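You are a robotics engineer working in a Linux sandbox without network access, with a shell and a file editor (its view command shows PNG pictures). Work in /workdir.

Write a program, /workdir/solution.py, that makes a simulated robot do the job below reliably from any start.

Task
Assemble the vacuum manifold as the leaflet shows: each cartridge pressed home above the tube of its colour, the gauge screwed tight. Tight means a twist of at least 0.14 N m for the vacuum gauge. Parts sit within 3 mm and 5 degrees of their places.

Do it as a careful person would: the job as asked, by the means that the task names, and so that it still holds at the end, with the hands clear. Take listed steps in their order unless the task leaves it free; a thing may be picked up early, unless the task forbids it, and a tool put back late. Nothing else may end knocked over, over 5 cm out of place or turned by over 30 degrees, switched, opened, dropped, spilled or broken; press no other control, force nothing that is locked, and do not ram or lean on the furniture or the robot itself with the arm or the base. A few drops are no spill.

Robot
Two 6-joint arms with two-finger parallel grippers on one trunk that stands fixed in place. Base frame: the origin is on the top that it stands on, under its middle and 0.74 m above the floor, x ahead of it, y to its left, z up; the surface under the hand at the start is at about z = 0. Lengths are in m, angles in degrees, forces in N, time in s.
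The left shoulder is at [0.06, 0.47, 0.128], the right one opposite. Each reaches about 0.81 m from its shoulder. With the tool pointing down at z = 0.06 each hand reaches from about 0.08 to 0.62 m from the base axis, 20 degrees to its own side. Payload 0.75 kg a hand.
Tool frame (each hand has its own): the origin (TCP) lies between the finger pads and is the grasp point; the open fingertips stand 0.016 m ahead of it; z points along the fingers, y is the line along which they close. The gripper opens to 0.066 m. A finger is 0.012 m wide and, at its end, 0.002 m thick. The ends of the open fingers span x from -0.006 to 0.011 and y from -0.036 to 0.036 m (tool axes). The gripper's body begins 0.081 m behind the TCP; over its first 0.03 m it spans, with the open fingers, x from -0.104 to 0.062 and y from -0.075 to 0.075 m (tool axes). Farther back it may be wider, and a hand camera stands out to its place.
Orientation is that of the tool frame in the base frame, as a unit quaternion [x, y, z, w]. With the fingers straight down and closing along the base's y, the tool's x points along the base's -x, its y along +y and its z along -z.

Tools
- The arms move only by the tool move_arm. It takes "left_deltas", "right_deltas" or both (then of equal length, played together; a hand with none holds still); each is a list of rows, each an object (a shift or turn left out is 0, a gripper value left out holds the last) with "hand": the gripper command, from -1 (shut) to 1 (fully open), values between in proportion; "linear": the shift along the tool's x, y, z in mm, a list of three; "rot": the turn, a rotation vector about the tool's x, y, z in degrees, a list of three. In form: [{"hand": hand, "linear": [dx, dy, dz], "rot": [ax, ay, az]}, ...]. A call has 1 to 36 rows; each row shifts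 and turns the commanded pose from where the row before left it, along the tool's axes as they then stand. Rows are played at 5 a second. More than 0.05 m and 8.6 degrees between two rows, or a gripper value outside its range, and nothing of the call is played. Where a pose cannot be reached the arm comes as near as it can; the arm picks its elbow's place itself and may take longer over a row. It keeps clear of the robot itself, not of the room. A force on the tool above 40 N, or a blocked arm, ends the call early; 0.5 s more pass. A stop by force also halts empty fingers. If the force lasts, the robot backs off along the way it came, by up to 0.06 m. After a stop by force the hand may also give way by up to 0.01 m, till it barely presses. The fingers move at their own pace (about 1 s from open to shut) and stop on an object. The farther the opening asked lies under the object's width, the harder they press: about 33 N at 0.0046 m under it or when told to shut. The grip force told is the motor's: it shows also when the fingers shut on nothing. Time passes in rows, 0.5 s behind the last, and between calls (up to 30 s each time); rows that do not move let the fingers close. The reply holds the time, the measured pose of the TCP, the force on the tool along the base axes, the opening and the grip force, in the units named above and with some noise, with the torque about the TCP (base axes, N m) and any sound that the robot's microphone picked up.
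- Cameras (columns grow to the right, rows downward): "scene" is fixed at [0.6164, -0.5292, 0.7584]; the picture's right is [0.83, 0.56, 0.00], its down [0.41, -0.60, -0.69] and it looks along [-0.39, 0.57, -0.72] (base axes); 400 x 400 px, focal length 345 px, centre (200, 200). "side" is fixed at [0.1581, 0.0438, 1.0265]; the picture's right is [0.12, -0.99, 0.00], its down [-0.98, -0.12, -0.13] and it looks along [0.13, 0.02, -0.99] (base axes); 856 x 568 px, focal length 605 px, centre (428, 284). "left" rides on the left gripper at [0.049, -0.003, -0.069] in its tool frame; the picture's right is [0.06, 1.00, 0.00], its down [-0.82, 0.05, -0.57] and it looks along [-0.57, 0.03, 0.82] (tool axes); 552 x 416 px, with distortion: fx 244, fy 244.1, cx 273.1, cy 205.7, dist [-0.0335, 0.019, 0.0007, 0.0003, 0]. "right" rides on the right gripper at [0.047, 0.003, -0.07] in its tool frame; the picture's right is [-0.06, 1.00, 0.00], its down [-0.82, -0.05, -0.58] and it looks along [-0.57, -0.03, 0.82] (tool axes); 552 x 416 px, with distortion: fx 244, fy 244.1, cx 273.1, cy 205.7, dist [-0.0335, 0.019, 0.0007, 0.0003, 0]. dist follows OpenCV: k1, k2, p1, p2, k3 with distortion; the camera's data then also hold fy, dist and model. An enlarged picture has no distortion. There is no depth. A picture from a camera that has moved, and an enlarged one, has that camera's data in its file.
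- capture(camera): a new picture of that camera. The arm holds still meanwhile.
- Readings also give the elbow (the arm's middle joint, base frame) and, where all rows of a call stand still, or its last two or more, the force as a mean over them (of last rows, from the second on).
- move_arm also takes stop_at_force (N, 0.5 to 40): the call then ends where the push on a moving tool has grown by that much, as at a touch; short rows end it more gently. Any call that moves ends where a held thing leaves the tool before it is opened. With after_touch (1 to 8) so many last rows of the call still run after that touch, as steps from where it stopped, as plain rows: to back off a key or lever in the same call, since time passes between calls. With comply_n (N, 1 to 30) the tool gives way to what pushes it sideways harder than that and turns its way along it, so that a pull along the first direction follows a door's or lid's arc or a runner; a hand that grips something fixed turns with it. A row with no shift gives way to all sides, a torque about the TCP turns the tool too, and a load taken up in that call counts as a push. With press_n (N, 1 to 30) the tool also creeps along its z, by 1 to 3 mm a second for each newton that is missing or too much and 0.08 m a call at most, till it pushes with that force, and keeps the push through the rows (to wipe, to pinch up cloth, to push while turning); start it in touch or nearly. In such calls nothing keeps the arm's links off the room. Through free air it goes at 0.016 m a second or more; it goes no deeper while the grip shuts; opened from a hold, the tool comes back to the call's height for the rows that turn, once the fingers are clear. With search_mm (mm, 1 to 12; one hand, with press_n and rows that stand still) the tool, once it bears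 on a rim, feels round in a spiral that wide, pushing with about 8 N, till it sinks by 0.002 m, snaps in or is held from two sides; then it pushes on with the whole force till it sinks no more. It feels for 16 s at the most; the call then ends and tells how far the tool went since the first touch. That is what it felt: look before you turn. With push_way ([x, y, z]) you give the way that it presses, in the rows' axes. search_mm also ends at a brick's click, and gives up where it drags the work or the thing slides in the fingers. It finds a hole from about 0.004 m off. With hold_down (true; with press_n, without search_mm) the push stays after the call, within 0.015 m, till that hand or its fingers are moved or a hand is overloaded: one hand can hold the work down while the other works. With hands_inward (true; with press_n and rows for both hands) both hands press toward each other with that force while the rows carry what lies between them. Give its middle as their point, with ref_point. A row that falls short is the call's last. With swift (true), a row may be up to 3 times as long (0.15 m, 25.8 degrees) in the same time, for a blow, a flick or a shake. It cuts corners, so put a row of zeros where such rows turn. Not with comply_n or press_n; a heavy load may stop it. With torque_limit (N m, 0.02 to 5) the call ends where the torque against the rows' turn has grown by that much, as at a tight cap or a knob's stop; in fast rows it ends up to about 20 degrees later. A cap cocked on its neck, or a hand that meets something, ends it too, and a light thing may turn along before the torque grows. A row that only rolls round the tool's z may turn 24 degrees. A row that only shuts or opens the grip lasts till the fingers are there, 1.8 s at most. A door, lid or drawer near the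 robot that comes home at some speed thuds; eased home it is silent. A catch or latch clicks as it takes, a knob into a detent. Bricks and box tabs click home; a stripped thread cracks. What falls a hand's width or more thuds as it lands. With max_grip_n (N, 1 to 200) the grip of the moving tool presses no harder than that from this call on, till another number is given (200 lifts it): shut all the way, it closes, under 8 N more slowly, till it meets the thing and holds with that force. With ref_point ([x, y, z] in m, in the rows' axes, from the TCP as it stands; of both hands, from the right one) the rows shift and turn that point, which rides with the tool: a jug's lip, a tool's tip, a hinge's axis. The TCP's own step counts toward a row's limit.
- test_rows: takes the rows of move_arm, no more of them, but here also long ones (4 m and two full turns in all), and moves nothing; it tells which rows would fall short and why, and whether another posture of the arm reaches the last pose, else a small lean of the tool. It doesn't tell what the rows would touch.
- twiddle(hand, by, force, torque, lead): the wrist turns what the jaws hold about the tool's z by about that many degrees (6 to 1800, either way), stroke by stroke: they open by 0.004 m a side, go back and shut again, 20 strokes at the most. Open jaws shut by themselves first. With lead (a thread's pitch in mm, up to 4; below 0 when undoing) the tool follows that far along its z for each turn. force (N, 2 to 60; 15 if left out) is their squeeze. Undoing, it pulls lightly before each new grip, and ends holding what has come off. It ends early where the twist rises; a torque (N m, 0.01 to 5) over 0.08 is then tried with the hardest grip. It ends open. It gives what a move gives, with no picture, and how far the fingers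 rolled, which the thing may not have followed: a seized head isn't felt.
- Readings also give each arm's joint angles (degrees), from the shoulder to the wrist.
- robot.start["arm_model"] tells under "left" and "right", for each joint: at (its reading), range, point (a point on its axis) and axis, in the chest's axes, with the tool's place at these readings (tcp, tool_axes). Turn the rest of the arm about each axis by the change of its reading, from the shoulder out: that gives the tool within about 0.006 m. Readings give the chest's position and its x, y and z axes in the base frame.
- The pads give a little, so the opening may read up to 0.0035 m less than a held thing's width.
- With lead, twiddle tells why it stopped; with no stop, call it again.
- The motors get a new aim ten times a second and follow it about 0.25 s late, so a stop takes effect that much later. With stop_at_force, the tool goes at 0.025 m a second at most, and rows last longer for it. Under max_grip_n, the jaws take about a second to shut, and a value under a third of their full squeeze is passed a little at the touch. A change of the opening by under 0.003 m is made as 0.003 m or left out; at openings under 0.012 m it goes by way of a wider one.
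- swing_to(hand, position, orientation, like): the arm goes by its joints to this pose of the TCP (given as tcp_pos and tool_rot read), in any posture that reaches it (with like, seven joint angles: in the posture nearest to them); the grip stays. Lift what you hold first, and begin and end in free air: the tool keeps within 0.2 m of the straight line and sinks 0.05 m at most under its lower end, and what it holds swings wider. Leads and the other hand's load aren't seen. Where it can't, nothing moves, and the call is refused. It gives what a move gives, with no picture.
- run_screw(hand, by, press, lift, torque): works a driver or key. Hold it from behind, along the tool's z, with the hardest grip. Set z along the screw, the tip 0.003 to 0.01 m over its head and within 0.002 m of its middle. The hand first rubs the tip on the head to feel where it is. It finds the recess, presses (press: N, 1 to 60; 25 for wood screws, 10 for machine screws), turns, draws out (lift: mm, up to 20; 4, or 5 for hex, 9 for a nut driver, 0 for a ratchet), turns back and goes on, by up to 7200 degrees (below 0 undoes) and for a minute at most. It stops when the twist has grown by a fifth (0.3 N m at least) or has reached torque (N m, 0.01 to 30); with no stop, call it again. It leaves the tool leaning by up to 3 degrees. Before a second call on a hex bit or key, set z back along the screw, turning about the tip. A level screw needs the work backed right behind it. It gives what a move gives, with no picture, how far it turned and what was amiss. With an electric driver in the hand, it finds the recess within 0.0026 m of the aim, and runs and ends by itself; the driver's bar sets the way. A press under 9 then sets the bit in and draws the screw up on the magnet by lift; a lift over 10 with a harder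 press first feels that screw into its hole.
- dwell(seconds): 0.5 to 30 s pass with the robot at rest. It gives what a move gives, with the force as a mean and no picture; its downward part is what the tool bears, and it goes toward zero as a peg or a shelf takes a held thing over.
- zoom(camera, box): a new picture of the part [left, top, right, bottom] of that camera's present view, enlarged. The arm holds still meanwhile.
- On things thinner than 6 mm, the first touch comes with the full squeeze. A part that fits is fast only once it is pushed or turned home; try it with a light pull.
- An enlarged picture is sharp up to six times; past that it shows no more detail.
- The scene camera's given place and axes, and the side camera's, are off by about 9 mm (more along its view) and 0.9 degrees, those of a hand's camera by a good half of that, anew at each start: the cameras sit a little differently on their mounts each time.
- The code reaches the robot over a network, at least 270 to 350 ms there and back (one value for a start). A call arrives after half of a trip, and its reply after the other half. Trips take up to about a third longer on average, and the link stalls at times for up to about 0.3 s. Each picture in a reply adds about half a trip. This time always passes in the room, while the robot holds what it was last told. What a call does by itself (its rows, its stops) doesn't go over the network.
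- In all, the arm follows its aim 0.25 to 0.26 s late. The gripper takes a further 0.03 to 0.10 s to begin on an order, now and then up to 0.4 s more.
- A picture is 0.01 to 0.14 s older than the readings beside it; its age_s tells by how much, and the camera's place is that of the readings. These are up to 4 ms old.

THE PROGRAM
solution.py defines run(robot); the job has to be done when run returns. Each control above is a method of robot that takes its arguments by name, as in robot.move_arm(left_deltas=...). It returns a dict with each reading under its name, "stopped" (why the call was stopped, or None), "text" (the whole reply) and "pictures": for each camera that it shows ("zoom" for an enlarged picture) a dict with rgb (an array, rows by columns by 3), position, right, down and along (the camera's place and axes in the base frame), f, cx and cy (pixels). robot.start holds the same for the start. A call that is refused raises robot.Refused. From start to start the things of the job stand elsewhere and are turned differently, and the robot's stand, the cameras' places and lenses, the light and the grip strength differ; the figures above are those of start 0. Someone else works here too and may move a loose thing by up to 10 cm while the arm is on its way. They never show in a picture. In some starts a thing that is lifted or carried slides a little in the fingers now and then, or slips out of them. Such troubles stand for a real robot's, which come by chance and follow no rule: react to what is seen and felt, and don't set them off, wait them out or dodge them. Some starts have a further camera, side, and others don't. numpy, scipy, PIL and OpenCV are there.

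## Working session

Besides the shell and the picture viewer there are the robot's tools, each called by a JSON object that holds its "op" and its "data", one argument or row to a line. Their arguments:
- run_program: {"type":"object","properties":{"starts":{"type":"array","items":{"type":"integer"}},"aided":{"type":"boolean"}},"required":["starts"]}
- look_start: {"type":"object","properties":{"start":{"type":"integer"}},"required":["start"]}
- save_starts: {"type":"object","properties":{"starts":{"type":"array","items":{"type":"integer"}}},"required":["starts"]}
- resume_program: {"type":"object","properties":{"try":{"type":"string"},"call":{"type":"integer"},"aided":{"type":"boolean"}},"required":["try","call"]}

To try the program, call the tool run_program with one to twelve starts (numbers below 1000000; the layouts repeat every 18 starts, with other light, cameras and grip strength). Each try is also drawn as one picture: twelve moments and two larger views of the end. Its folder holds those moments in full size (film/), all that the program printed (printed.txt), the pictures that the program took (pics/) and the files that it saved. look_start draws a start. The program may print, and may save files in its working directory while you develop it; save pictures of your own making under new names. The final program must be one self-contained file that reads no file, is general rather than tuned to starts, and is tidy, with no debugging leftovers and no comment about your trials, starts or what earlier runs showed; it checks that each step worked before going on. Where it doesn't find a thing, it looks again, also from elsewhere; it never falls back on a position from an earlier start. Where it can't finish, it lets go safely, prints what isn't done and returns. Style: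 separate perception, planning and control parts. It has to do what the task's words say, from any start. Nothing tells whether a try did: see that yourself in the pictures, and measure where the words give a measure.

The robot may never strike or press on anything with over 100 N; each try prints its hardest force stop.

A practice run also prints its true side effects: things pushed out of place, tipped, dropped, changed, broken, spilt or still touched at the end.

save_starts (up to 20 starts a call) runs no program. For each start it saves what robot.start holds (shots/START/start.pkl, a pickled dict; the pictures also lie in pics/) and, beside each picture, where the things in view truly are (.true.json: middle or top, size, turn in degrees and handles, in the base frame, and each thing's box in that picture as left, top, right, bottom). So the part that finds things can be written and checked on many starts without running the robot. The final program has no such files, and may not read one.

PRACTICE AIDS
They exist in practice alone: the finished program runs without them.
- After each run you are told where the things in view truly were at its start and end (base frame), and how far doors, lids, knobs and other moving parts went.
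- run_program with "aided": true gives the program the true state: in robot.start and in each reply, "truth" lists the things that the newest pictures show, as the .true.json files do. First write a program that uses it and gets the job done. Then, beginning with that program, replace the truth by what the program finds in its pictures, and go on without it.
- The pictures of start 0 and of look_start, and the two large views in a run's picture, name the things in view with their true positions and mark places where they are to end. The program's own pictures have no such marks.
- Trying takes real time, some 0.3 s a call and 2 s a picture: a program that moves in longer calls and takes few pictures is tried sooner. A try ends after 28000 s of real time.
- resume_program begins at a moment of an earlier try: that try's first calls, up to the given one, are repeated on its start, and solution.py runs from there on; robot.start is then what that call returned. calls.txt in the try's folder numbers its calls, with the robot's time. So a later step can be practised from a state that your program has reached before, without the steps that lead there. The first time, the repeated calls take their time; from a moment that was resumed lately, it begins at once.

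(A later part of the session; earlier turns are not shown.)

View /workdir/pics/t.png

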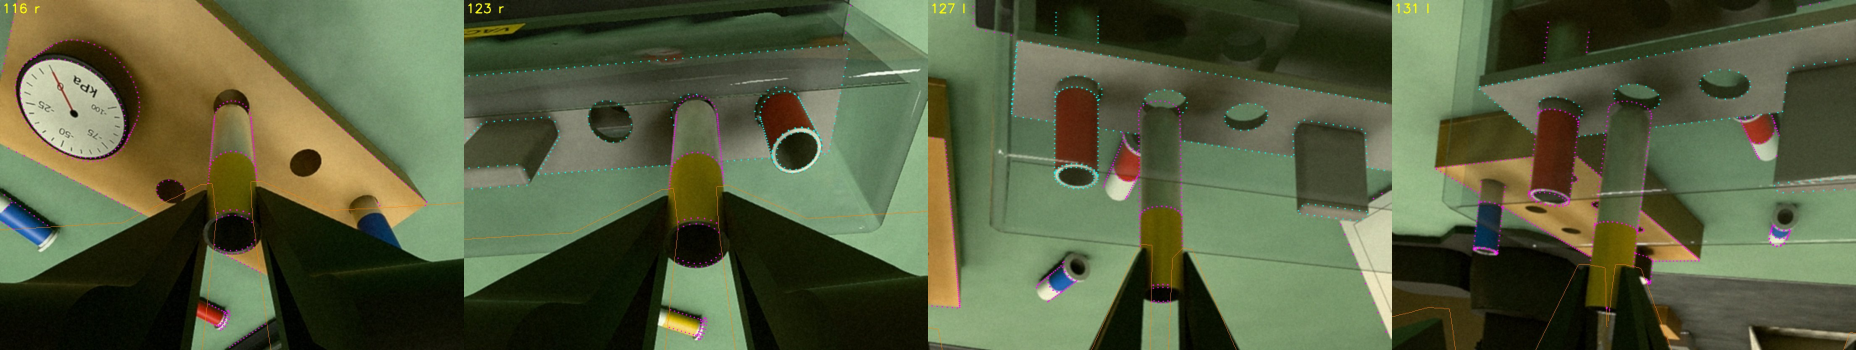

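```bash
cd /workdir; python3 - <<'E'
import pickle,numpy as np,glob
np.set_printoptions(precision=0,suppress=True)
L=pickle.load(open('runs/026_start14/log.pkl','rb'))
for i in (148,):
    n,kw,r=L['log'][i-1]; print(i,n,len(kw['left_deltas']),[l[:330] for l in r['text'].split('\n') if 'out of' in l or 'stopped' in l or 'left_joint' in l or 'left_tcp' in l],[k for k in r if 'left' not in k and 'right' not in k or 'reach' in k])
for d in sorted(glob.glob('runs/02[46]*')):
    L=pickle.load(open(d+'/log.pkl','rb'))
    for i,(n,kw,r) in enumerate(L['log'],1):
        for l in r.get('text','').split('\n'):
            if 'out of reach' in l and d[5:] not in('024_start2',): print(d[5:],i,l[:5],l[58:170])
    for n in L['notes']:
        if n[0]=='move' and np.degrees(np.abs(n[3]-n[4]).max())>2.5 and not np.any(n[7]) and n[6]: print(d[5:],n[-1],'dev',np.degrees(n[3]),np.degrees(n[4]-n[3]))
E
cat dev/shots.py | head -30
```

```text
148 move_arm 34 ['left_tcp_pos: [-0.1047, 0.0251, 0.5034]', 'left_joint angles: [129.4, 9.3, 0.0, 45.9, -51.7, 81.2, -24.1]', "left hand out of reach, approached as far as the arm can: row 21 (row 21: the arm would meet the robot's body; short by 0.015 m and 2.0 degrees)"] ['stopped', 'text', 'time_s', 'left hand out of reach, approached as far as the arm can', 'chest position', 'chest axes', 'truth', 'pictures']
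024_start0 184 dev [  66.   33.   51.  -15.   65. -158.] [-0. -1.  3.  0. -2. -0.]
024_start1 621 dev [55. 54. 33. -2. 91. 25.] [-0.  1. -3.  0.  1.  0.]
024_start2 382 dev [ 91. -26. 160.  -5.  37.  27.] [ 0. -3. -1.  0.  3. -0.]
024_start2 383 dev [ 91. -26. 160.  -5.  37.  27.] [ 0. -3. -1.  1.  3. -1.]
024_start2 384 dev [ 91. -26. 160.  -5.  37.  27.] [ 0. -3. -1.  1.  3. -1.]
024_start2 385 dev [ 91. -26. 160.  -5.  37.  27.] [ 0. -3. -1.  0.  3. -0.]
024_start2 394 dev [ 90. -26. 160.  -4.  37.  26.] [ 0. -3. -0.  0.  3.  0.]
024_start2 395 dev [ 90. -26. 160.  -4.  37.  26.] [ 0. -3. -0. -0.  3.  0.]
024_start2 396 dev [ 90. -26. 160.  -4.  37.  26.] [ 0. -3. -0. -0.  4.  0.]
024_start2 397 dev [ 90. -26. 160.  -4.  37.  26.] [ 0. -3. -0. -0.  4.  0.]
024_start2 407 dev [ 90. -26. 160.  -4.  37.  26.] [ 0. -3. -0.  0.  3.  0.]
024_start2 408 dev [ 90. -26. 160.  -4.  37.  26.] [ 0. -3. -0.  0.  3. -0.]
024_start2 409 dev [ 90. -26. 160.  -4.  37.  26.] [ 0. -3. -0.  0.  3. -1.]
024_start2 410 dev [ 90. -26. 160.  -4.  37.  26.] [-0. -3. -0.  0.  3. -1.]
024_start2 420 dev [ 90. -26. 160.  -5.  37.  26.] [ 0. -3. -1.  0.  3. -0.]
024_start2 421 dev [ 90. -26. 160.  -5.  37.  26.] [ 0. -3. -1.  1.  3. -1.]
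024_start2 422 dev [ 90. -26. 160.  -5.  37.  26.] [ 0. -3. -1.  1.  3. -1.]
024_start2 423 dev [ 90. -26. 160.  -5.  37.  26.] [ 0. -3. -1.  1.  3. -1.]
024_start2 433 dev [ 90. -26. 159.  -4.  37.  26.] [ 0. -2. -1.  0.  3. -0.]
024_start2 434 dev [ 90. -26. 159.  -4.  37.  26.] [ 0. -2. -1.  0.  3. -0.]
024_start2 435 dev [ 90. -26. 159.  -4.  37.  26.] [ 0. -2. -1.  0.  3. -0.]
024_start2 436 dev [ 90. -26. 159.  -4.  37.  26.] [ 0. -2. -1.  0.  3. -0.]
024_start2 445 dev [ 90. -26. 160.  -4.  37.  26.] [ 0. -4. -0.  0.  3.  0.]
024_start2 446 dev [ 90. -26. 160.  -4.  37.  26.] [ 0. -3. -1.  0.  3. -0.]
024_start2 447 dev [ 90. -26. 160.  -4.  37.  26.] [ 0. -3. -0.  0.  3. -0.]
024_start2 448 dev [ 90. -26. 160.  -4.  37.  26.] [ 0. -3. -0.  0.  3. -0.]
024_start2 457 dev [ 90. -26. 160.  -4.  37.  26.] [ 0. -3. -0.  0.  3. -0.]
024_start2 458 dev [ 90. -26. 160.  -4.  37.  26.] [ 0. -3. -0.  0.  3. -0.]
024_start2 459 dev [ 90. -26. 160.  -4.  37.  26.] [-0. -3. -0.  0.  3. -1.]
024_start2 460 dev [ 90. -26. 160.  -4.  37.  26.] [-0. -3. -0.  0.  3. -1.]
024_start2 469 dev [ 90. -25. 159.  -4.  37.  26.] [ 1. -2. -1.  0.  3.  0.]
024_start2 470 dev [ 90. -25. 159.  -4.  37.  26.] [ 1. -2. -1.  0.  3.  0.]
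024_start2 471 dev [ 90. -25. 159.  -4.  37.  26.] [ 0. -2. -1.  0.  3.  0.]
024_start2 472 dev [ 90. -25. 159.  -4.  37.  26.] [ 0. -2. -1.  0.  3.  0.]
026_start14 148 left  row 21 (row 21: the arm would meet the robot's body; short by 0.015 m and 2.0 degrees)
026_start14 152 left  row 9 (row 9: the arm is stretched; short by 0.011 m and 1.0 degrees)
026_start14 154 left  row 1 (row 1: the arm is stretched; short by 0.04 m and 4.0 degrees)
026_start14 160 left  row 4 (row 4: joint 4 at its end (1 is at the shoulder); short by 0.02 m and 4.0 degrees)
026_start14 174 left  row 1 (row 1: joint 4 at its end (1 is at the shoulder); short by 0.038 m and 7.0 degrees)
026_start14 148 dev [113.  52.  47. -74.  84.  -7.] [ 16. -43.  -1.  22.  -3. -17.]
026_start14 152 dev [  52.   31.   73.   61.   61. -151.] [  6. -38. -59. -28.  41. 105.]
026_start14 154 dev [-18. -22. 101.  -2. 104. -20.] [ 77.  15. -87.  34.  -2. -27.]
026_start14 160 dev [ 61.  25.  62.  31.  66. -66.] [-123.  -49.  -23.  140.   50.    8.]
026_start14 176 dev [-18. -22. 101.  -2. 104. -20.] [ 6.  1. -2.  1. -0.  1.]
026_start15 261 dev [52. 22. 61.  2. 96. 70.] [ 0. -0.  0. -0. -0. -3.]
026_start7 127 dev [ 67.  39.  38.   7.  85. -26.] [-0.  2. -3. -0.  2.  0.]
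exec(open('/workdir/dev/replay.py').read())
class Still:
    def __init__(s,T): s.T=T
def logged(run,calls=None):
    """yields (n, view, camera pose, {name: pose}, seen names, hand name, gap, mount)"""
    d=load_log(glob.glob('/workdir/runs/%s*'%run)[0])
    for e in d['notes']:
        if e[0]=='shot' and (calls is None or e[1] in calls):
            _,n,hand,cam,poses,seen,rgb,gap,mount=e[:9]
            v=View(list(d['log'][n-1][2]['pictures'].values())[0]); v.classify(rgb)
            for hull in finger_hulls(gap,1.2*MM): v.cover(apply(inverse(mount),hull))
            if len(e)>10: v.clear=np.unpackbits(e[10])[:v.clear.size].reshape(v.clear.shape)
            v.table_rgb=rgb
            yield n,v,cam,poses,seen,hand,gap,mount
def shapes():
    s={'tank':TANK,'rack':RACK,'lid':LID,'stand':STAND,'gauge':GAUGE,'leaflet':LEAFLET}
    for c,n in COLOUR_NAMES.items(): s[n+' tube']=tube_shape(c); s[n+' cartridge']=cartridge_shape(c)
    return s
def outliner(v,poses,name,S=None):
    S=S or shapes(); at=poses[name]
    others=joined([TABLE_TOP,POLE]+[S[k].placed(T) for k,T in poses.items() if k!=name]).placed(inverse(at))
    return lambda T: outline_of(S[name],others,inverse(T)[:3,3],at[2,:3],1/v.focal)
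def show(v,of,T,k=1.5,label='',crop=True):
    o=of(T); o=o[v.shows(v.project(apply(T,o.points)))]
    im=cv2.resize(v.rgb,None,fx=k,fy=k,interpolation=cv2.INTER_CUBIC)
    if len(o):
        px,ac,mv=in_picture(v,o,T); grain=max(1.0,0.3*MM*v.focal/np.median(apply(T,o.points)[:,2]))
        off,sure=find_edges(v,o,px,ac,2*grain)[:2]; m=sure*np.exp(-(off/grain/1.3)**2)
        for p,s in zip(px,m): dots(im,p[None],(0,255,255) if s>.5 else (255,255,0) if s>.1 else (255,0,255),k,1.2)
        if crop:
```

```bash
cd /workdir && ls && wc -l src/*.py && cat dev/build.py
```

```text
dev
pics
runs
shots
solution.py
src
src_bak_021
src_bak_024
start0
   172 src/a_geometry.py
   220 src/b_shapes.py
   276 src/c_vision.py
   272 src/d_world.py
   237 src/e_eyes.py
   122 src/f_planning.py
   266 src/g_transfers.py
   172 src/h_control.py
   105 src/i_scout.py
   298 src/j_handling.py
   162 src/k_job.py
  2302 total
import glob,sys,zlib,base64
src=''.join(open(f).read() for f in sorted(glob.glob('/workdir/src/*.py')))
def part(m):
    if m.endswith('.pkl'): return 'STATE=%r\n'%base64.b85encode(zlib.compress(open(m,'rb').read()))
    if '=' in m: return m+'\n'
    return open('/workdir/dev/'+m+'.py').read()
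open('/workdir/solution.py','w').write(src+''.join('\n\n'+part(m) for m in sys.argv[1:]))
```

```bash
cd /workdir && cat src/f_planning.py src/g_transfers.py
```

```text
# =============================================================================
# Planning, part 1: postures, clearance and routes
# =============================================================================

def shortfall(value, good, poor):
    """A cost that is 0 while a value is good and 1 where it has become poor."""
    return max(0.0, (good - value) / (good - poor)) ** 2


def posture_for(hand, T):
    """The joint angles for a tool pose and how awkward they are; (None, inf) if out of reach."""
    q = hand.kinematics.solve(T)
    if q is None:
        return None, np.inf
    reading = q - hand.errors.value[:6]
    room, elbow, wrist = hand.kinematics.room(reading) / DEG, reading[2] / DEG, reading[4] / DEG
    if room < 3 or elbow < 26 or wrist < 12:
        return None, np.inf
    return q, (shortfall(room, 18, 5) + shortfall(elbow, 50, 30) + shortfall(wrist, 32, 15)
               + 0.4 * (q[3] / (90 * DEG)) ** 2 + 0.15 * (q[5] / np.pi) ** 2)


def parked(hand):
    side = np.sign(hand.kinematics.shoulder[1])
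    return hand.kinematics.solve(tool_down(hand.kinematics.shoulder + (0.22, 0.07 * side, 0.16), np.pi))


def sphere_gap(a, b):
    return (cdist(a[:, :3], b[:, :3]) - a[:, 3:] - b[:, 3]).min()


class Room:
    """The space that one arm has: among obstacles, with what it carries, and beside the other arm
    in any of the given postures (parked, if none are given)."""

    def __init__(self, world, hand, obstacles, load=None, beside=()):
        self.hand, self.obstacles = hand, obstacles[obstacles.halves[:, 2] > 0.1 * MM]
        self.load = np.zeros((0, 4)) if load is None else spheres(load.surface(), 0)
        other = world.other(hand)
        balls = np.vstack([other.spheres(q) for q in beside or [parked(other)]])
        self.other = np.vstack([balls[balls[:, 3] > 0], balls[balls[:, 3] == 0][::7]])
        self.bounds = np.column_stack([self.obstacles.frames[:, :3, 3], np.linalg.norm(self.obstacles.halves, axis=1)])

    def clearance(self, q, gap):
        T, _, joints = self.hand.kinematics.chain(q)
        links = arm_spheres(joints)
        body = placed_spheres(T, np.vstack([self.load, hand_spheres(round(gap, 3))]))
        large = np.vstack([links[4:], body[body[:, 3] > 0]])
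        least = min(sphere_gap(np.vstack([large, body[::6]]), self.other) - 0.01,
                    sphere_gap(body, links[:1]) - 0.016, sphere_gap(body[::3], links[1:6]),
                    sphere_gap(body[-3:], links[7:11]) + 0.04)
        for balls in (large, body[body[:, 3] == 0]):
            near = (cdist(self.bounds[:, :3], balls[:, :3]) - balls[:, 3]).min(1) - self.bounds[:, 3] < 0.04
            if near.any():
                least = min(least, (self.obstacles[near].distances(balls[:, :3]) - balls[:, 3]).min())
        return min(least, 0.04)

    def route(self, start, goal, gap):
        """A smooth path of joint angles that keeps well clear of everything, or None."""
        ends = [min(self.clearance(q, gap) - 1.5 * MM, 0.02) for q in (start, goal)]
        for bend in self.bends(start, goal, gap):
            path = bezier([start, *bend, goal], 48)
            if self.is_free(path, gap, ends):
                return path
        return None

    def bends(self, start, goal, gap):
        """Control points for a route: plain arcs first, then random ones that lead away from what is near."""
        rng, raised = np.random.default_rng(0), np.array([0, -1, -0.3, 0, 0.6, 0]) * DEG
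        for height, shares in itertools.product((0, 8, 16, 28, 45), ((0.3, 0.7), (0, 1), (0, 0, 1, 1))):
            yield [start + (goal - start) * share + raised * height for share in shares]
        away = [unit([self.clearance(q + nudge, gap) - self.clearance(q, gap) for nudge in np.eye(6) * DEG])
                for q in (start, goal)]
        for size in np.linspace(0.3, 1.2, 600):
            yield [start + (goal - start) * share + size * (
                raised * rng.uniform(0, 50) + (away[share > 0.5] * rng.uniform(0, 40) + rng.normal(0, noise, 6)) * DEG)
                for share, noise in ((0, 4), (0.3, 22), (0.7, 22), (1, 4))]

    def is_free(self, path, gap, ends):
        readings = path - self.hand.errors.value[:6]
        slack = np.column_stack([list(map(self.hand.kinematics.room, readings)), readings[:, [2, 4]]])
        if (slack < np.minimum(np.array([1, 20, 8]) * DEG, slack[[0, -1]].min(0) - 0.1 * DEG)).any():
            return False
        travel = np.r_[0, np.cumsum(np.linalg.norm(np.diff(path, axis=0) * [0.5, 0.5, 0.4, 0.15, 0.2, 0.08], axis=1))]
        needed = np.minimum(0.02, np.minimum(ends[0] + 0.1 * travel, ends[1] + 0.1 * (travel[-1] - travel)))
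        order = sorted(range(1, len(path) - 1), key=lambda i: -(i & -i))
        return all(self.clearance(path[i], gap) >= needed[i] for i in order)


def hidden_share(eye, points, solids, balls):
    """The share of the points that solids or spheres hide from an eye."""
    rays, centres = points - eye, balls[:, :3] - eye
    shares = np.clip(centres @ rays.T / (rays * rays).sum(1), 0, 1)
    grazed = np.linalg.norm(centres[:, None] - shares[..., None] * rays, axis=2) < balls[:, 3:]
    return (grazed.any(0) | (solids[solids.colours != GLASS].cast(eye, points)[0] < 0.97)).mean()


def bezier(points, count):
    shares = np.linspace(0, 1, count)[:, None, None]
    points = np.array(points)[None]
    while points.shape[1] > 1:
        points = points[:, :-1] * (1 - shares) + points[:, 1:] * shares
    return points[:, 0]


def straight(hand, A, B):
    """The joint angles along a straight line of the tool, or None if part of it is out of reach."""
    count = int(max(np.array(apart(A, B)) / (0.006, 2 * DEG))) + 2
    path = [hand.kinematics.solve(between(A, B, share)) for share in np.linspace(0, 1, count)]
    if any(q is None for q in path) or np.abs(np.diff(path, axis=0)).max() > 25 * DEG:
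        return None


def looking_at(hand, spot, distance, bearing, slant, roll=0.0):
    """The tool pose from which the clear part of the picture shows a spot. The line of sight runs
    towards the bearing and slants from straight down; roll turns the hand about that line."""
    T = turn(EZ * bearing) @ turn(-EY * slant) @ turn(EZ * roll) @ tool_down((0, 0, 0), np.pi, -12 * DEG)
    sight = rotation(EZ * bearing) @ rotation(-EY * slant) @ -EZ
    return shifted(T, spot - distance * sight - T[:3, :3] @ hand.mount.T[:3, 3])


# =============================================================================
# Planning, part 2: which hand takes a thing, how it holds it, and where it looks from
# =============================================================================

STANDOFF, HOVER, PLAY = 60 * MM, 12 * MM, 1.6 * MM


class Grasp:
    """The tool's pose in a thing's frame, the width between the pads, and how much this hold is disliked."""

    def __init__(self, T, width, cost=0.0):
        self.T, self.width, self.cost = T, width, cost


def grasps(spot, width, back, yaws, leans, cost=0.0, best_lean=0):
    """Grasps that have a spot between the pads, `back` behind the fingertips (mm and degrees)."""
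    return [Grasp(tool_down(np.array(spot) * MM, yaw * DEG, lean * DEG) @ pose((-PAD_X, 0, back * MM - TIP_Z)),
                  width * MM, cost + ((lean - best_lean) / 50) ** 2) for yaw in yaws for lean in leans]


RACK_GRASPS = (grasps((37, 0, 76), 30, 7, (90, 270), range(-60, 61, 10))
               + grasps((33, 0, 76), 8, 7, (0, 180), range(-40, 41, 10), cost=0.3))
LID_GRASPS = grasps((4, 0, 15), 58, 4.5, (0, 180), range(-40, 41, 10))
TUBE_GRASPS = (grasps((0, 0, 68), 16, 7, [0], range(-20, 21, 10))
               + grasps((0, 0, 70), 16, 4.5, [0], range(-60, 61, 10), cost=0.2))
GAUGE_GRASPS = grasps((0, 0, 29), 42, 8, [0], range(-70, 71, 10))
SCREWING_GRASPS = [Grasp(tool_down(29 * MM * EZ, 0, lean * DEG) @ pose((0, 0, 7 * MM - TIP_Z)), 42 * MM, abs(lean) / 15)
                   for lean in (0, 15, -15, 30, -30, 45, -45)]
CARTRIDGE_GRASPS = [grasp for lean, z in ((30, 36), (40, 43), (50, 47), (60, 50), (75, 50), (90, 45), (90, 30),
                                          (100, 40), (105, 40), (110, 40), (120, 40), (135, 40)) for side in (1, -1)
                    for grasp in grasps((0, 0, z), 15.5, 4.5, [0], [side * lean], best_lean=side * 65)]


class Site:
    """A place for a thing: its pose on a parent (None is the table), how far it slides in from the
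    mouth, how far above its seat it may be let go, and whether it has to be pressed home."""

    def __init__(self, parent, local, depth=0.0, fall=0.0, snaps=False):
        self.parent, self.local, self.depth, self.fall, self.snaps = parent, local, depth, fall, snaps

    def pose(self):
        return (self.parent.pose() if self.parent else np.eye(4)) @ self.local

    def offset(self, thing):
        """How far a thing is from here: sideways, upwards, and in angle."""
        T = inverse(self.pose()) @ thing.pose()
        angle = angle_between(T[:3, 2], EZ) if thing.is_round else np.linalg.norm(rotation_vector(T[:3, :3]))
        return np.linalg.norm(T[:2, 3]), T[2, 3], angle

    def holds(self, thing):
        if not thing.known() or thing.parent is not self.parent:
            return False
        aside, above, angle = self.offset(thing)
        return aside < 3.5 * MM and abs(above) + thing.slope() / 2 < max(3 * MM, self.depth / 9) and angle < 4.5 * DEG


class Access:
    """How a hand gets at a thing at a site: the thing's spin there, how high above its seat it is
    held, the fingers' opening, and the way along which the open hand comes or goes."""

    def __init__(self, hand, grasp, spin, height, opening, way, cost):
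        self.hand, self.grasp, self.spin, self.height = hand, grasp, spin, height
        self.opening, self.way, self.cost = opening, way, cost

    def tool(self, T, back=0.0):
        """The tool's pose when the thing's seat is at T."""
        return shifted(T @ turn(EZ * self.spin) @ self.grasp.T, EZ * self.height + self.way * back)


class Stop:
    """A site at which a thing is taken up or put down, with the best access for each hand and grasp."""

    def __init__(self, world, thing, site, taking):
        self.thing, self.site, self.T = thing, site, site.pose()
        self.margins = np.array([(22, 0), (14, 0.1), (8, 0.4)] if taking else [(14, 0), (8, 0.05), (4, 0.2)]) * (MM, 1)
        self.heights = np.arange(0, (0 if taking else site.fall) + MM, 3 * MM)
        others = TABLE_TOP.placed(pose(-3 * MM * EZ)) + world.solids(thing)[1:]
        self.rooms = {hand: Room(world, hand, others) for hand in world.hands}
        self.lift = HOVER + lift_from(thing, site)
        self.access = functools.cache(self.access)

    def spins(self, grasp):
        up, closing = self.T[2, :3], grasp.T[:3, 1]
        if not self.thing.is_round:
            return [0.0]
        if up[2] > 0.7:
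            return np.arange(0, 360, 10) * DEG
        return np.arctan2(up[1], up[0]) - np.arctan2(closing[1], closing[0]) + np.array([90, -90]) * DEG

    def postures(self, hand, grasp):
        """The spins at which the tool can be at the seat and above it, the least awkward first."""
        found = []
        for spin in self.spins(grasp):
            T = self.T @ turn(EZ * spin) @ grasp.T
            low, low_cost = posture_for(hand, T) if T[2, 2] < 0.1 else (None, np.inf)
            if low is not None:
                high, high_cost = posture_for(hand, shifted(T, EZ * self.lift))
                if high is not None and np.abs(high - low).max() < 60 * DEG:
                    failures = sum(np.less(apart(T, failed), (0.03, 25 * DEG)).all() for failed in self.thing.failed_grips)
                    found.append((0.7 * low_cost + 0.3 * high_cost + 0.6 * failures ** 2, spin))
        return sorted(found)

    def access(self, hand, grasp):
        """The cheapest access, or None."""
        best = None
        for cost, spin in self.postures(hand, grasp):
            T = self.T @ turn(EZ * spin) @ grasp.T
            ways = [-T[:3, 2]] if -T[2, 2] > 0.99 else [-T[:3, 2], unit(EZ - T[:3, 2]), EZ]
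            for height, (margin, dislike) in itertools.product(self.heights, self.margins):
                least = cost + dislike + 0.3 * (height > 0) + height / 0.012
                opening = min(grasp.width + margin, FULL_GAP)
                if least >= (best.cost if best else np.inf) or self.crowding(hand, T, [EZ * height], opening) > 9:
                    continue
                lifting = self.crowding(hand, T, np.outer(np.linspace(height, self.lift, 4), EZ), grasp.width)
                for way in ways if lifting < 9 else ():
                    shifts = EZ * height + np.outer([0, 0.12, 0.3, 0.6, 1], way) * STANDOFF
                    total = least + max(lifting, self.crowding(hand, T, shifts, opening))
                    if total < (best.cost if best else np.inf) and self.slips_off(T, shifts - EZ * height, opening):
                        best = Access(hand, grasp, spin, height, opening, way, total)
        return best

    def crowding(self, hand, T, shifts, gap):
        """A cost for how near the arm comes to other things when the tool is shifted so."""
        least = np.inf
        for shift in shifts:
            q = posture_for(hand, shifted(T, shift))[0]
            least = min(least, -1 if q is None else self.rooms[hand].clearance(q, gap))
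            if least < 1.2 * MM:
                return np.inf
        return 2 * shortfall(least, 7 * MM, 1.2 * MM)

    def slips_off(self, T, shifts, gap):
        """Whether the open hand passes the thing itself."""
        balls = placed_spheres(T, hand_spheres(round(gap, 3)))
        own = self.thing.shape.placed(self.T)
        return all((own.distances(balls[:, :3] + shift) - balls[:, 3]).min() > 1.5 * MM for shift in shifts)


def lift_from(thing, site):
    """How far a thing has to rise from a site to be above all that it stands in."""
    parent, top = site.parent, 0.0
    while parent:
        top, parent = max(top, parent.solids().corners()[:, 2].max()), parent.parent
    return top - site.pose()[2, 3] if site.parent else 0.02


def best_transfer(hands, source, target):
    """The cheapest (cost, access to take, access to put) for one hand, or None."""
    bounds = []
    for hand, grasp in itertools.product(hands, source.thing.grasps):
        first = source.postures(hand, grasp)
        second = first and target.postures(hand, grasp)
        if second:
            bounds.append((grasp.cost + first[0][0] + second[0][0], hand, grasp))
    best = None
    for bound, hand, grasp in sorted(bounds, key=lambda entry: entry[0]):
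        if best and bound >= best[0]:
            break
        take = source.access(hand, grasp)
        put = take and target.access(hand, grasp)
        if put and (not best or grasp.cost + take.cost + put.cost < best[0]):
            best = grasp.cost + take.cost + put.cost, take, put
    return best


def free_sites(world, thing, rng):
    """Sites on the table with room around the thing, at random."""
    others, surface = world.solids(thing)[1:], thing.shape.surface()
    for _ in range(1500):
        place = flat_pose(rng.uniform(0.08, 0.52), rng.uniform(-0.42, 0.42), rng.uniform(0, 2 * np.pi))
        T = place @ shifted(thing.rests[0], -apply(thing.rests[0], thing.middle) * (1, 1, 0))
        if others.distances(apply(T, surface)).min() > 0.03:
            yield Site(None, T)


def plan_transfer(world, thing, site, relays):
    """The cost, the access with which to take a thing, and the site to bring it to: its own, or, where
    no hand can well do both, one of the relays, from which it can go on. None if there is no way."""
    source = Stop(world, thing, Site(thing.parent, thing.placement.local()), taking=True)
    target = Stop(world, thing, site, taking=False)
    direct = best_transfer(world.hands, source, target)
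    plans = [(direct[0], direct[1], site)] if direct else []
    if thing.parent is None and (not direct or direct[0] > 3.5):
        for relay in relays:
            second = best_transfer(world.hands, Stop(world, thing, relay, taking=True), target)
            first = second and best_transfer(world.hands, source, Stop(world, thing, relay, taking=False))
            if first:
                plans.append((1.5 + 0.5 * first[0] + second[0], first[1], relay))
                if len(plans) > 12:
                    break
    return min(plans, key=lambda plan: plan[0], default=None)


def viewpoint(room, solids, hidden_by, distances, slant, earlier, rng):
    """A (cost, posture) from which a hand's camera sees these solids well, at about this slant,
    and not from where they were looked at earlier."""
    hand, corners = room.hand, solids.corners()
    spot = (corners.min(0) + corners.max(0)) / 2
    probes = spot + (corners[rng.permutation(len(corners))[:32]] - spot) * 0.8
    best = np.inf, None
    for _ in range(700):
        off, distance = rng.uniform(-25, 20) * DEG, rng.uniform(*distances)
        T = looking_at(hand, spot, distance, rng.uniform(-np.pi, np.pi), slant + off, rng.uniform(-np.pi, np.pi))
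        q, cost = posture_for(hand, T)
        eye = apply(T, hand.mount.T[:3, 3])
        cost += (off / (30 * DEG)) ** 2 + distance / distances[1]
        cost += sum(shortfall(np.linalg.norm(np.cross(unit(eye - spot), unit(other - spot))), 0.8, 0.3)
                    for other in earlier)
        if cost < best[0]:
            framed = hand.lens.shows(hand.lens.project(apply(inverse(T @ hand.mount.T), corners))).mean()
            cost += 4 * (1 - framed) + 0.15 * np.abs(q - hand.joints()).max()
        if cost < best[0]:
            cost += 5 * hidden_share(eye, probes, hidden_by, room.other)
        if cost < best[0] and room.clearance(q, FULL_GAP) > 0.025:
            best = cost, q
    return best


def next_aim(misses):
    """Where to aim a thing at its site, given its poses there when it did not go in. The likeliest
    place for the mouth is near, not where it has been tried, and away from an end that stayed up."""
    grid = np.mgrid[-5:5.1:0.5, -5:5.1:0.5].reshape(2, -1).T * MM
    chance = 1 / (1 + (grid ** 2).sum(1) / (2 * MM) ** 2) ** 2
    for T in misses:
        chance *= 1 - 0.7 * (np.linalg.norm(grid - T[:2, 3], axis=1) < PLAY)
        if np.linalg.norm(T[:2, 2]) > np.sin(2.5 * DEG):
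            chance *= 1 - 0.8 * ((grid - T[:2, 3]) @ T[:2, 2] < 0)
    return np.r_[grid[np.argmax((cdist(grid, grid) < PLAY) @ chance)], 0]


class Stroke:
    """A turn of the hand about an upright round thing, clockwise from a first spin."""

    def __init__(self, access, angle):
        self.access, self.angle = access, angle

    def path(self, angle, sink=0.0):
        """The joint angles for turning on from where the hand is."""
        hand, grasp = self.access.hand, self.access.grasp.T
        axis = hand.kinematics.forward(hand.joints()) @ inverse(grasp)
        path = [hand.kinematics.solve(axis @ flat_pose(0, 0, -angle * share, -sink * share) @ grasp)
                for share in np.linspace(0, 1, int(abs(angle) / (5 * DEG)) + 2)]
        return None if any(q is None for q in path) else np.array(path)


def plan_stroke(world, thing):
    """The best stroke with which any hand can screw an upright thing in, or None."""
    T, best, pitch = thing.pose(), (np.inf, None), 10 * DEG
    for hand, grasp in itertools.product(world.hands, SCREWING_GRASPS):
        room, opening, run = Room(world, hand, world.solids(thing)), grasp.width + 14 * MM, []
        for spin in np.arange(54, 0, -1) * pitch if grasp.cost < best[0] else ():
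            tool = T @ turn(EZ * spin) @ grasp.T
            q, cost = posture_for(hand, tool)
            if q is None or room.clearance(q, opening) < 4 * MM:
                run = []
                continue
            if run and np.abs(q - run[-1][0]).max() > 3 * pitch:
                run = []
            run = run[-18:] + [(q, cost, spin, tool)]
            for first, (_, _, start, tool) in enumerate(run[:-4]):
                total = grasp.cost + np.mean([entry[1] for entry in run[first:]]) + 1.5 * np.pi / (start - spin)
                if total < best[0] and posture_for(hand, tool @ pose(-EZ * STANDOFF))[0] is not None:
                    best = total, Stroke(Access(hand, grasp, start, 0, opening, -tool[:3, 2], total), start - spin)
    return best[1]
```

```bash
cd /workdir && cat src/h_control.py src/k_job.py
```

```text
# =============================================================================
# Control: moving a soft arm with friction in its joints to where it is meant to be
# =============================================================================

class Trouble(Exception):
    """A step did not go as planned."""


class Arm:
    """Each joint's command leads the joint by its friction and, in contact, by a strain. Where the
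    arm comes to rest also scatters, so only a part of each miss is put down to the command."""

    STIFFNESS = np.array([43, 215, 190, 10, 37, 10])

    def __init__(self, robot, world, hand):
        self.robot, self.world, self.hand = robot, world, hand
        self.rested_at = hand.posture.reading
        self.lead, self.strain, self.scatter = np.zeros((3, 6))
        self.reply, self.heard = None, ""

    def call(self, **arguments):
        """Moves the arm, takes in the readings, and notices a lost load."""
        try:
            self.reply = reply = self.robot.move_arm(**arguments)
        except self.robot.Refused as refusal:
            raise Trouble(f"a move was refused ({refusal})")
        self.heard += str(reply.get("heard", ""))
        for hand in self.world.hands:
            hand.read(tool_pose(reply, hand.name))
            hand.gap = reply[hand.name + "_finger_gap"]
        if reply["stopped"]:
            self.rested_at = self.hand.posture.reading
            self.lead, self.strain, self.scatter = -self.friction(self.rested_at)[0], np.zeros(6), np.zeros(6)
        for hand in self.world.hands:
            load = self.world.held_by(hand)
            if load and hand.gap < load.width - 5 * MM:
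                load.lose()
                raise Trouble(f"the {load.name} slipped out of the fingers")
        return reply

    def rows(self, rows, **limits):
        for first in range(0, len(rows), 36):
            if self.call(**{self.hand.name + "_deltas": rows[first:first + 36]}, **limits)["stopped"]:
                return False
        return True

    def friction(self, q):
        """The middle and half the width of the band in which each joint's command can lie without moving it."""
        load = self.hand.kinematics.gravity(q)[1]
        return (np.array([0, -0.12 * load, 0, 0, 0, 0]) * DEG,
                np.array([0.12, 0.1 + 0.08 * abs(load), 0.3, 0.13, 0.2, 0.12]) * DEG)

    def strain_for(self, force, point):
        """The strain with which the hand exerts this force at a point, and no torque about it."""
        wrench = np.r_[force, np.cross(point - self.hand.pose()[:3, 3], force)]
        return self.hand.kinematics.jacobian(self.hand.joints()).T @ wrench / self.STIFFNESS

    def follow(self, path, pace=1.0, gap=None, strain=None, **limits):
        """Plays a path of joint angles from where the arm is. A move into contact names the strain
        to end with; any other move lets the strain go. False if the move was stopped."""
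        kinematics, here = self.hand.kinematics, self.rested_at
        readings = np.array([self.hand.posture.reading] + [self.hand.reading_for(q) for q in self.timed(path, pace)])
        strains = np.linspace(self.strain, np.zeros(6) if strain is None else strain, len(readings))
        commands = [kinematics.forward(here + self.friction(here)[0] + self.lead + self.strain - self.scatter)]
        self.lead = self.lead + here - readings[0]
        for before, q, self.strain in zip(readings, readings[1:], strains[1:]):
            middle, width = self.friction(q)
            self.lead = np.clip(self.lead + 8 * (q - before), -width, width)
            commands.append(kinematics.forward(q + middle + self.lead + self.strain))
        rows = [row for A, B in zip(commands, commands[1:]) for row in rows_between(A, B)] + [{}, {}]
        if gap is not None:
            rows[0]["hand"] = grip_value(gap)
        self.rested_at, self.scatter = readings[-1], np.zeros(6)
        if not self.rows(rows, **limits):
            return False
        self.rested_at = self.hand.posture.reading
        if strain is None:
            self.scatter = 0.4 * (self.rested_at - readings[-1])
        else:
            self.strain = self.strain + readings[-1] - self.rested_at
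        return True

    def timed(self, path, pace):
        """One posture for each row, easing in and out."""
        poses = [self.hand.kinematics.forward(q) for q in path]
        lengths = [max(*(np.array(apart(A, B)) / (0.042, 7.5 * DEG)), np.abs(a - b).max() / (9 * DEG), 1e-6)
                   for A, B, a, b in zip(poses, poses[1:], path, path[1:])]
        way = np.r_[0, np.cumsum(lengths)]
        count = int(way[-1] / pace) + 3
        speeds = np.minimum(np.minimum(np.arange(count), np.arange(count)[::-1]) + 1, 3)
        marks = way[-1] * np.cumsum(speeds) / speeds.sum()
        return np.column_stack([np.interp(marks, way, joint) for joint in np.transpose(path)])

    def line_to(self, T):
        unwobble = inverse(self.hand.wobble())
        return straight(self.hand, self.hand.pose() @ unwobble, T @ unwobble)

    def slide(self, T, pace=0.4, **options):
        """Moves the tool in a straight line. False if the move was stopped."""
        path = self.line_to(T)
        if path is None:
            raise Trouble("the way is out of reach")
        return self.follow(path, pace, **options)

    def settle(self, T, tolerance, slack):
        """Corrects the tool's place until it is within the tolerance sideways and within the slack in height."""
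        for _ in range(3):
            miss, angle = self.hand.pose()[:3, 3] - T[:3, 3], apart(self.hand.pose(), T)[1]
            if np.linalg.norm(miss[:2]) < tolerance and abs(miss[2]) < slack and angle < 1 * DEG:
                return
            self.slide(T)

    def back_off(self, shift):
        """Shifts the hand in a straight line by this much, or as far as the arm can."""
        for share in (1, 0.8, 0.6, 0.4, 0.2):
            T = shifted(self.hand.pose(), shift * share)
            if self.line_to(T) is not None and self.hand.kinematics.solve(T)[2] > 22 * DEG:
                self.slide(T)
                return

    def grip(self, gap, **limits):
        self.rows([{"hand": grip_value(gap)}], **limits)


class Body:
    """Both arms, of which one at a time travels through free air."""

    def __init__(self, robot, world):
        self.world, self.arms = world, {hand: Arm(robot, world, hand) for hand in world.hands}
        self.keep_out = []

    def park(self, hand):
        if np.abs(hand.joints() - parked(hand)).max() > 5 * DEG:
            self.move(hand, parked(hand))

    def travel(self, hand, goal, gap=None):
        """Takes one arm to a posture, with the other arm out of the way."""
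        self.park(self.world.other(hand))
        self.move(hand, goal, gap)

    def obstacles(self, hand):
        load = self.world.held_by(self.world.other(hand))
        return joined([self.world.solids(), *self.keep_out, *([load.solids()] if load else ())])

    def move(self, hand, goal, gap=None):
        if goal is None:
            raise Trouble(f"the {hand.name} arm does not reach")
        load, widest = self.world.held_by(hand), max(hand.gap, gap or 0)
        room = Room(self.world, hand, self.obstacles(hand), load and load.shape.placed(load.placement.local()),
                    beside=[self.world.other(hand).joints()])
        path = room.route(hand.joints(), goal, widest)
        if path is None:
            self.arms[hand].back_off(0.06 * EZ)
            path = room.route(hand.joints(), goal, widest)
        if path is None:
            raise Trouble(f"there is no free way for the {hand.name} arm")
        hand.wobbles = ()
        if not self.arms[hand].follow(path, pace=0.7 if load else 1.0, gap=gap):
            raise Trouble(f"the {hand.name} arm was stopped on its way")


def grip_value(gap):
    return float(np.clip(2 * gap / FULL_GAP - 1, -1, 1))


def rows_between(A, B):
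    count = int(max(np.array(apart(A, B)) / (0.048, 8.3 * DEG))) + 1
    poses = [between(A, B, share) for share in np.linspace(0, 1, count + 1)]
    twists = [twist_of(inverse(a) @ b) for a, b in zip(poses, poses[1:])]
    return [{"linear": (twist[:3] / MM).tolist(), "rot": (twist[3:] / DEG).tolist()} for twist in twists]


# =============================================================================
# The job, in the leaflet's order: rack, tubes, lid, gauge, cartridges
# =============================================================================

COLOUR_NAMES = {RED: "red", YELLOW: "yellow", BLUE: "blue"}


def lying(radius, middle, slope=0.0):
    """A round thing on its side: its axis rises by the slope and is `radius` high at `middle` (mm)."""
    return pose((0, 0, radius * MM), rotation(EY * (90 - slope) * DEG)) @ pose((0, 0, -middle * MM))


def on_side(height, roll):
    return pose((0, 0, height * MM), rotation(EX * roll * DEG))


def at(x, y, z):
    return pose(np.array([x, y, z]) * MM)


class Job:
    ATTEMPTS = 10

    def __init__(self, robot):
        self.tank, self.stand = Thing("tank", TANK), Thing("stand", STAND)
        self.rack = Thing("rack", RACK, [np.eye(4), on_side(21.5, 90), on_side(21.5, -90)], RACK_GRASPS)
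        self.lid = Thing("lid", LID, grasps=LID_GRASPS)
        self.leaflet = Thing("leaflet", LEAFLET, exactness=0.1)
        self.gauge = Thing("gauge", GAUGE, [lying(3.8, 0, 40), lying(21, 28), lying(0, 38, -90)], GAUGE_GRASPS,
                           is_round=True)
        self.tubes = {colour: Thing(name + " tube", tube_shape(colour), [lying(8, 50)], TUBE_GRASPS, is_round=True)
                      for colour, name in COLOUR_NAMES.items()}
        self.cartridges = {colour: Thing(name + " cartridge", cartridge_shape(colour), [lying(9, 36, 2.6)],
                                         CARTRIDGE_GRASPS, is_round=True) for colour, name in COLOUR_NAMES.items()}
        self.sites = {
            self.rack: Site(self.tank, at(0, 0, 14.3), depth=92 * MM, fall=6 * MM),
            **{self.tubes[c]: Site(self.rack, at(x, 0, 5), depth=41 * MM, fall=24 * MM) for c, x in PLACES.items()},
            self.lid: Site(self.tank, at(0, 0, 100), depth=6 * MM),
            self.gauge: Site(self.lid, at(SOCKET_X, 0, 26), depth=6 * MM),
            **{self.cartridges[c]: Site(self.lid, at(x, 0, 21.5), depth=9.6 * MM, snaps=True) for c, x in PLACES.items()}}
        self.screwed_in = Site(self.lid, at(SOCKET_X, 0, 22))
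        self.stand_sites, self.done = {}, []
        self.world = World([Hand(name, robot.start) for name in ("left", "right")], [
            self.lid, self.stand, self.rack, self.tank, *self.cartridges.values(), self.gauge, *self.tubes.values(),
            self.leaflet])
        self.body = Body(robot, self.world)
        self.scout = Scout(Eyes(robot, self.world), self.body)

    def survey(self):
        shots = self.scout.survey([self.lid, self.stand, self.rack, self.tank],
                                  [self.leaflet, *self.cartridges.values()])
        for thing in (self.stand, self.tank, self.rack, self.lid):
            self.locate(thing)
        self.read_stand(shots)

    def read_stand(self, shots):
        """Puts the gauge and the tubes on the stand, the tubes in the order that the pictures support best."""
        slots = [Site(self.stand, at(x, y, 4), depth=28 * MM, fall=10 * MM) for x, y in STAND_SLOTS]
        bands = [tube_shape(RED)[1:2].placed(slot.pose()) for slot in slots]
        seen = [[self.scout.eyes.hues(shot, band, self.world.solids()) for shot in shots] for band in bands]
        order = max(itertools.permutations(PLACES),
                    key=lambda order: sum(hues[colour] for colour, row in zip(order, seen) for hues in row))
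        self.stand_sites = {self.tubes[colour]: slot for colour, slot in zip(order, slots)}
        self.stand_sites[self.gauge] = Site(self.stand, at(75, 0, 21), depth=11 * MM)
        for thing, site in self.stand_sites.items():
            thing.put(self.stand, site.local, spread_of(1.2, 1.5))

    def locate(self, thing):
        """Searches for whatever is lost of a thing and of what it rests on."""
        for member in thing.family():
            if member.placement is None:
                sites = [sites[member] for sites in (self.stand_sites, self.sites) if member in sites]
                self.scout.find(member, sites)

    def relays(self, thing):
        if thing in self.stand_sites and self.stand.known():
            yield self.stand_sites[thing]
        yield from free_sites(self.world, thing, self.scout.rng)

    def put_aside(self, thing):
        for site in itertools.islice(self.relays(thing), 300):
            placing = Placing(self.scout, thing, site)
            if placing.access and placing.access.cost < 2:
                return placing.run()
        raise Trouble(f"there is no place to put the {thing.name} down")

    def bring(self, thing):
        """Works on a thing until it is seen to sit in its place."""
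        site, troubles = self.sites[thing], []
        while len(troubles) < self.ATTEMPTS:
            try:
                self.locate(site.parent)
                self.locate(thing)
                if site.holds(thing):
                    return
                self.transfer(thing, site)
                if not site.holds(thing):
                    troubles.append(f"the {thing.name} does not sit in its place")
            except Trouble as trouble:
                troubles.append(str(trouble))
        raise Trouble(troubles[-1])

    def transfer(self, thing, site):
        if not isinstance(thing.parent, Hand):
            plan = plan_transfer(self.world, thing, site, self.relays(thing))
            if plan is None:
                self.scout.verify(thing)
                raise Trouble(f"no hand can bring the {thing.name} to its place")
            _, access, site = plan
            Handling(self.scout, access.hand, thing).take(access)
        try:
            Placing(self.scout, thing, site).run()
        except Trouble:
            if isinstance(thing.parent, Hand) and self.tank.known():
                self.put_aside(thing)
            raise

    def screw_in_gauge(self):
        reason = "the gauge does not get tight"
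        for _ in range(3):
            try:
                self.locate(self.gauge)
                if self.gauge.parent is not self.lid:
                    self.bring(self.gauge)
                stroke = plan_stroke(self.world, self.gauge)
                if stroke and Screwing(self.scout, self.gauge, stroke).run() and self.screwed_in.holds(self.gauge):
                    return
            except Trouble as trouble:
                reason = str(trouble)
        raise Trouble(reason)

    def assemble(self):
        self.survey()
        for thing in self.sites:
            self.bring(thing)
            if thing is self.gauge:
                self.screw_in_gauge()
            self.done.append(thing)

    def withdraw(self):
        """Puts down whatever is held and takes both hands away."""
        for hand in self.world.hands:
            with contextlib.suppress(Trouble):
                if self.world.held_by(hand):
                    self.put_aside(self.world.held_by(hand))
        for hand in self.world.hands * 2:
            with contextlib.suppress(Trouble):
                self.body.park(hand)


def run(robot):
    job = Job(robot)
    try:
        job.assemble()
        print("The manifold is assembled.")
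    except Trouble as trouble:
        left = ", ".join(thing.name for thing in job.sites if thing not in job.done)
        print(f"Stopped because {trouble}. Not done: {left}.")
    finally:
        job.withdraw()
```

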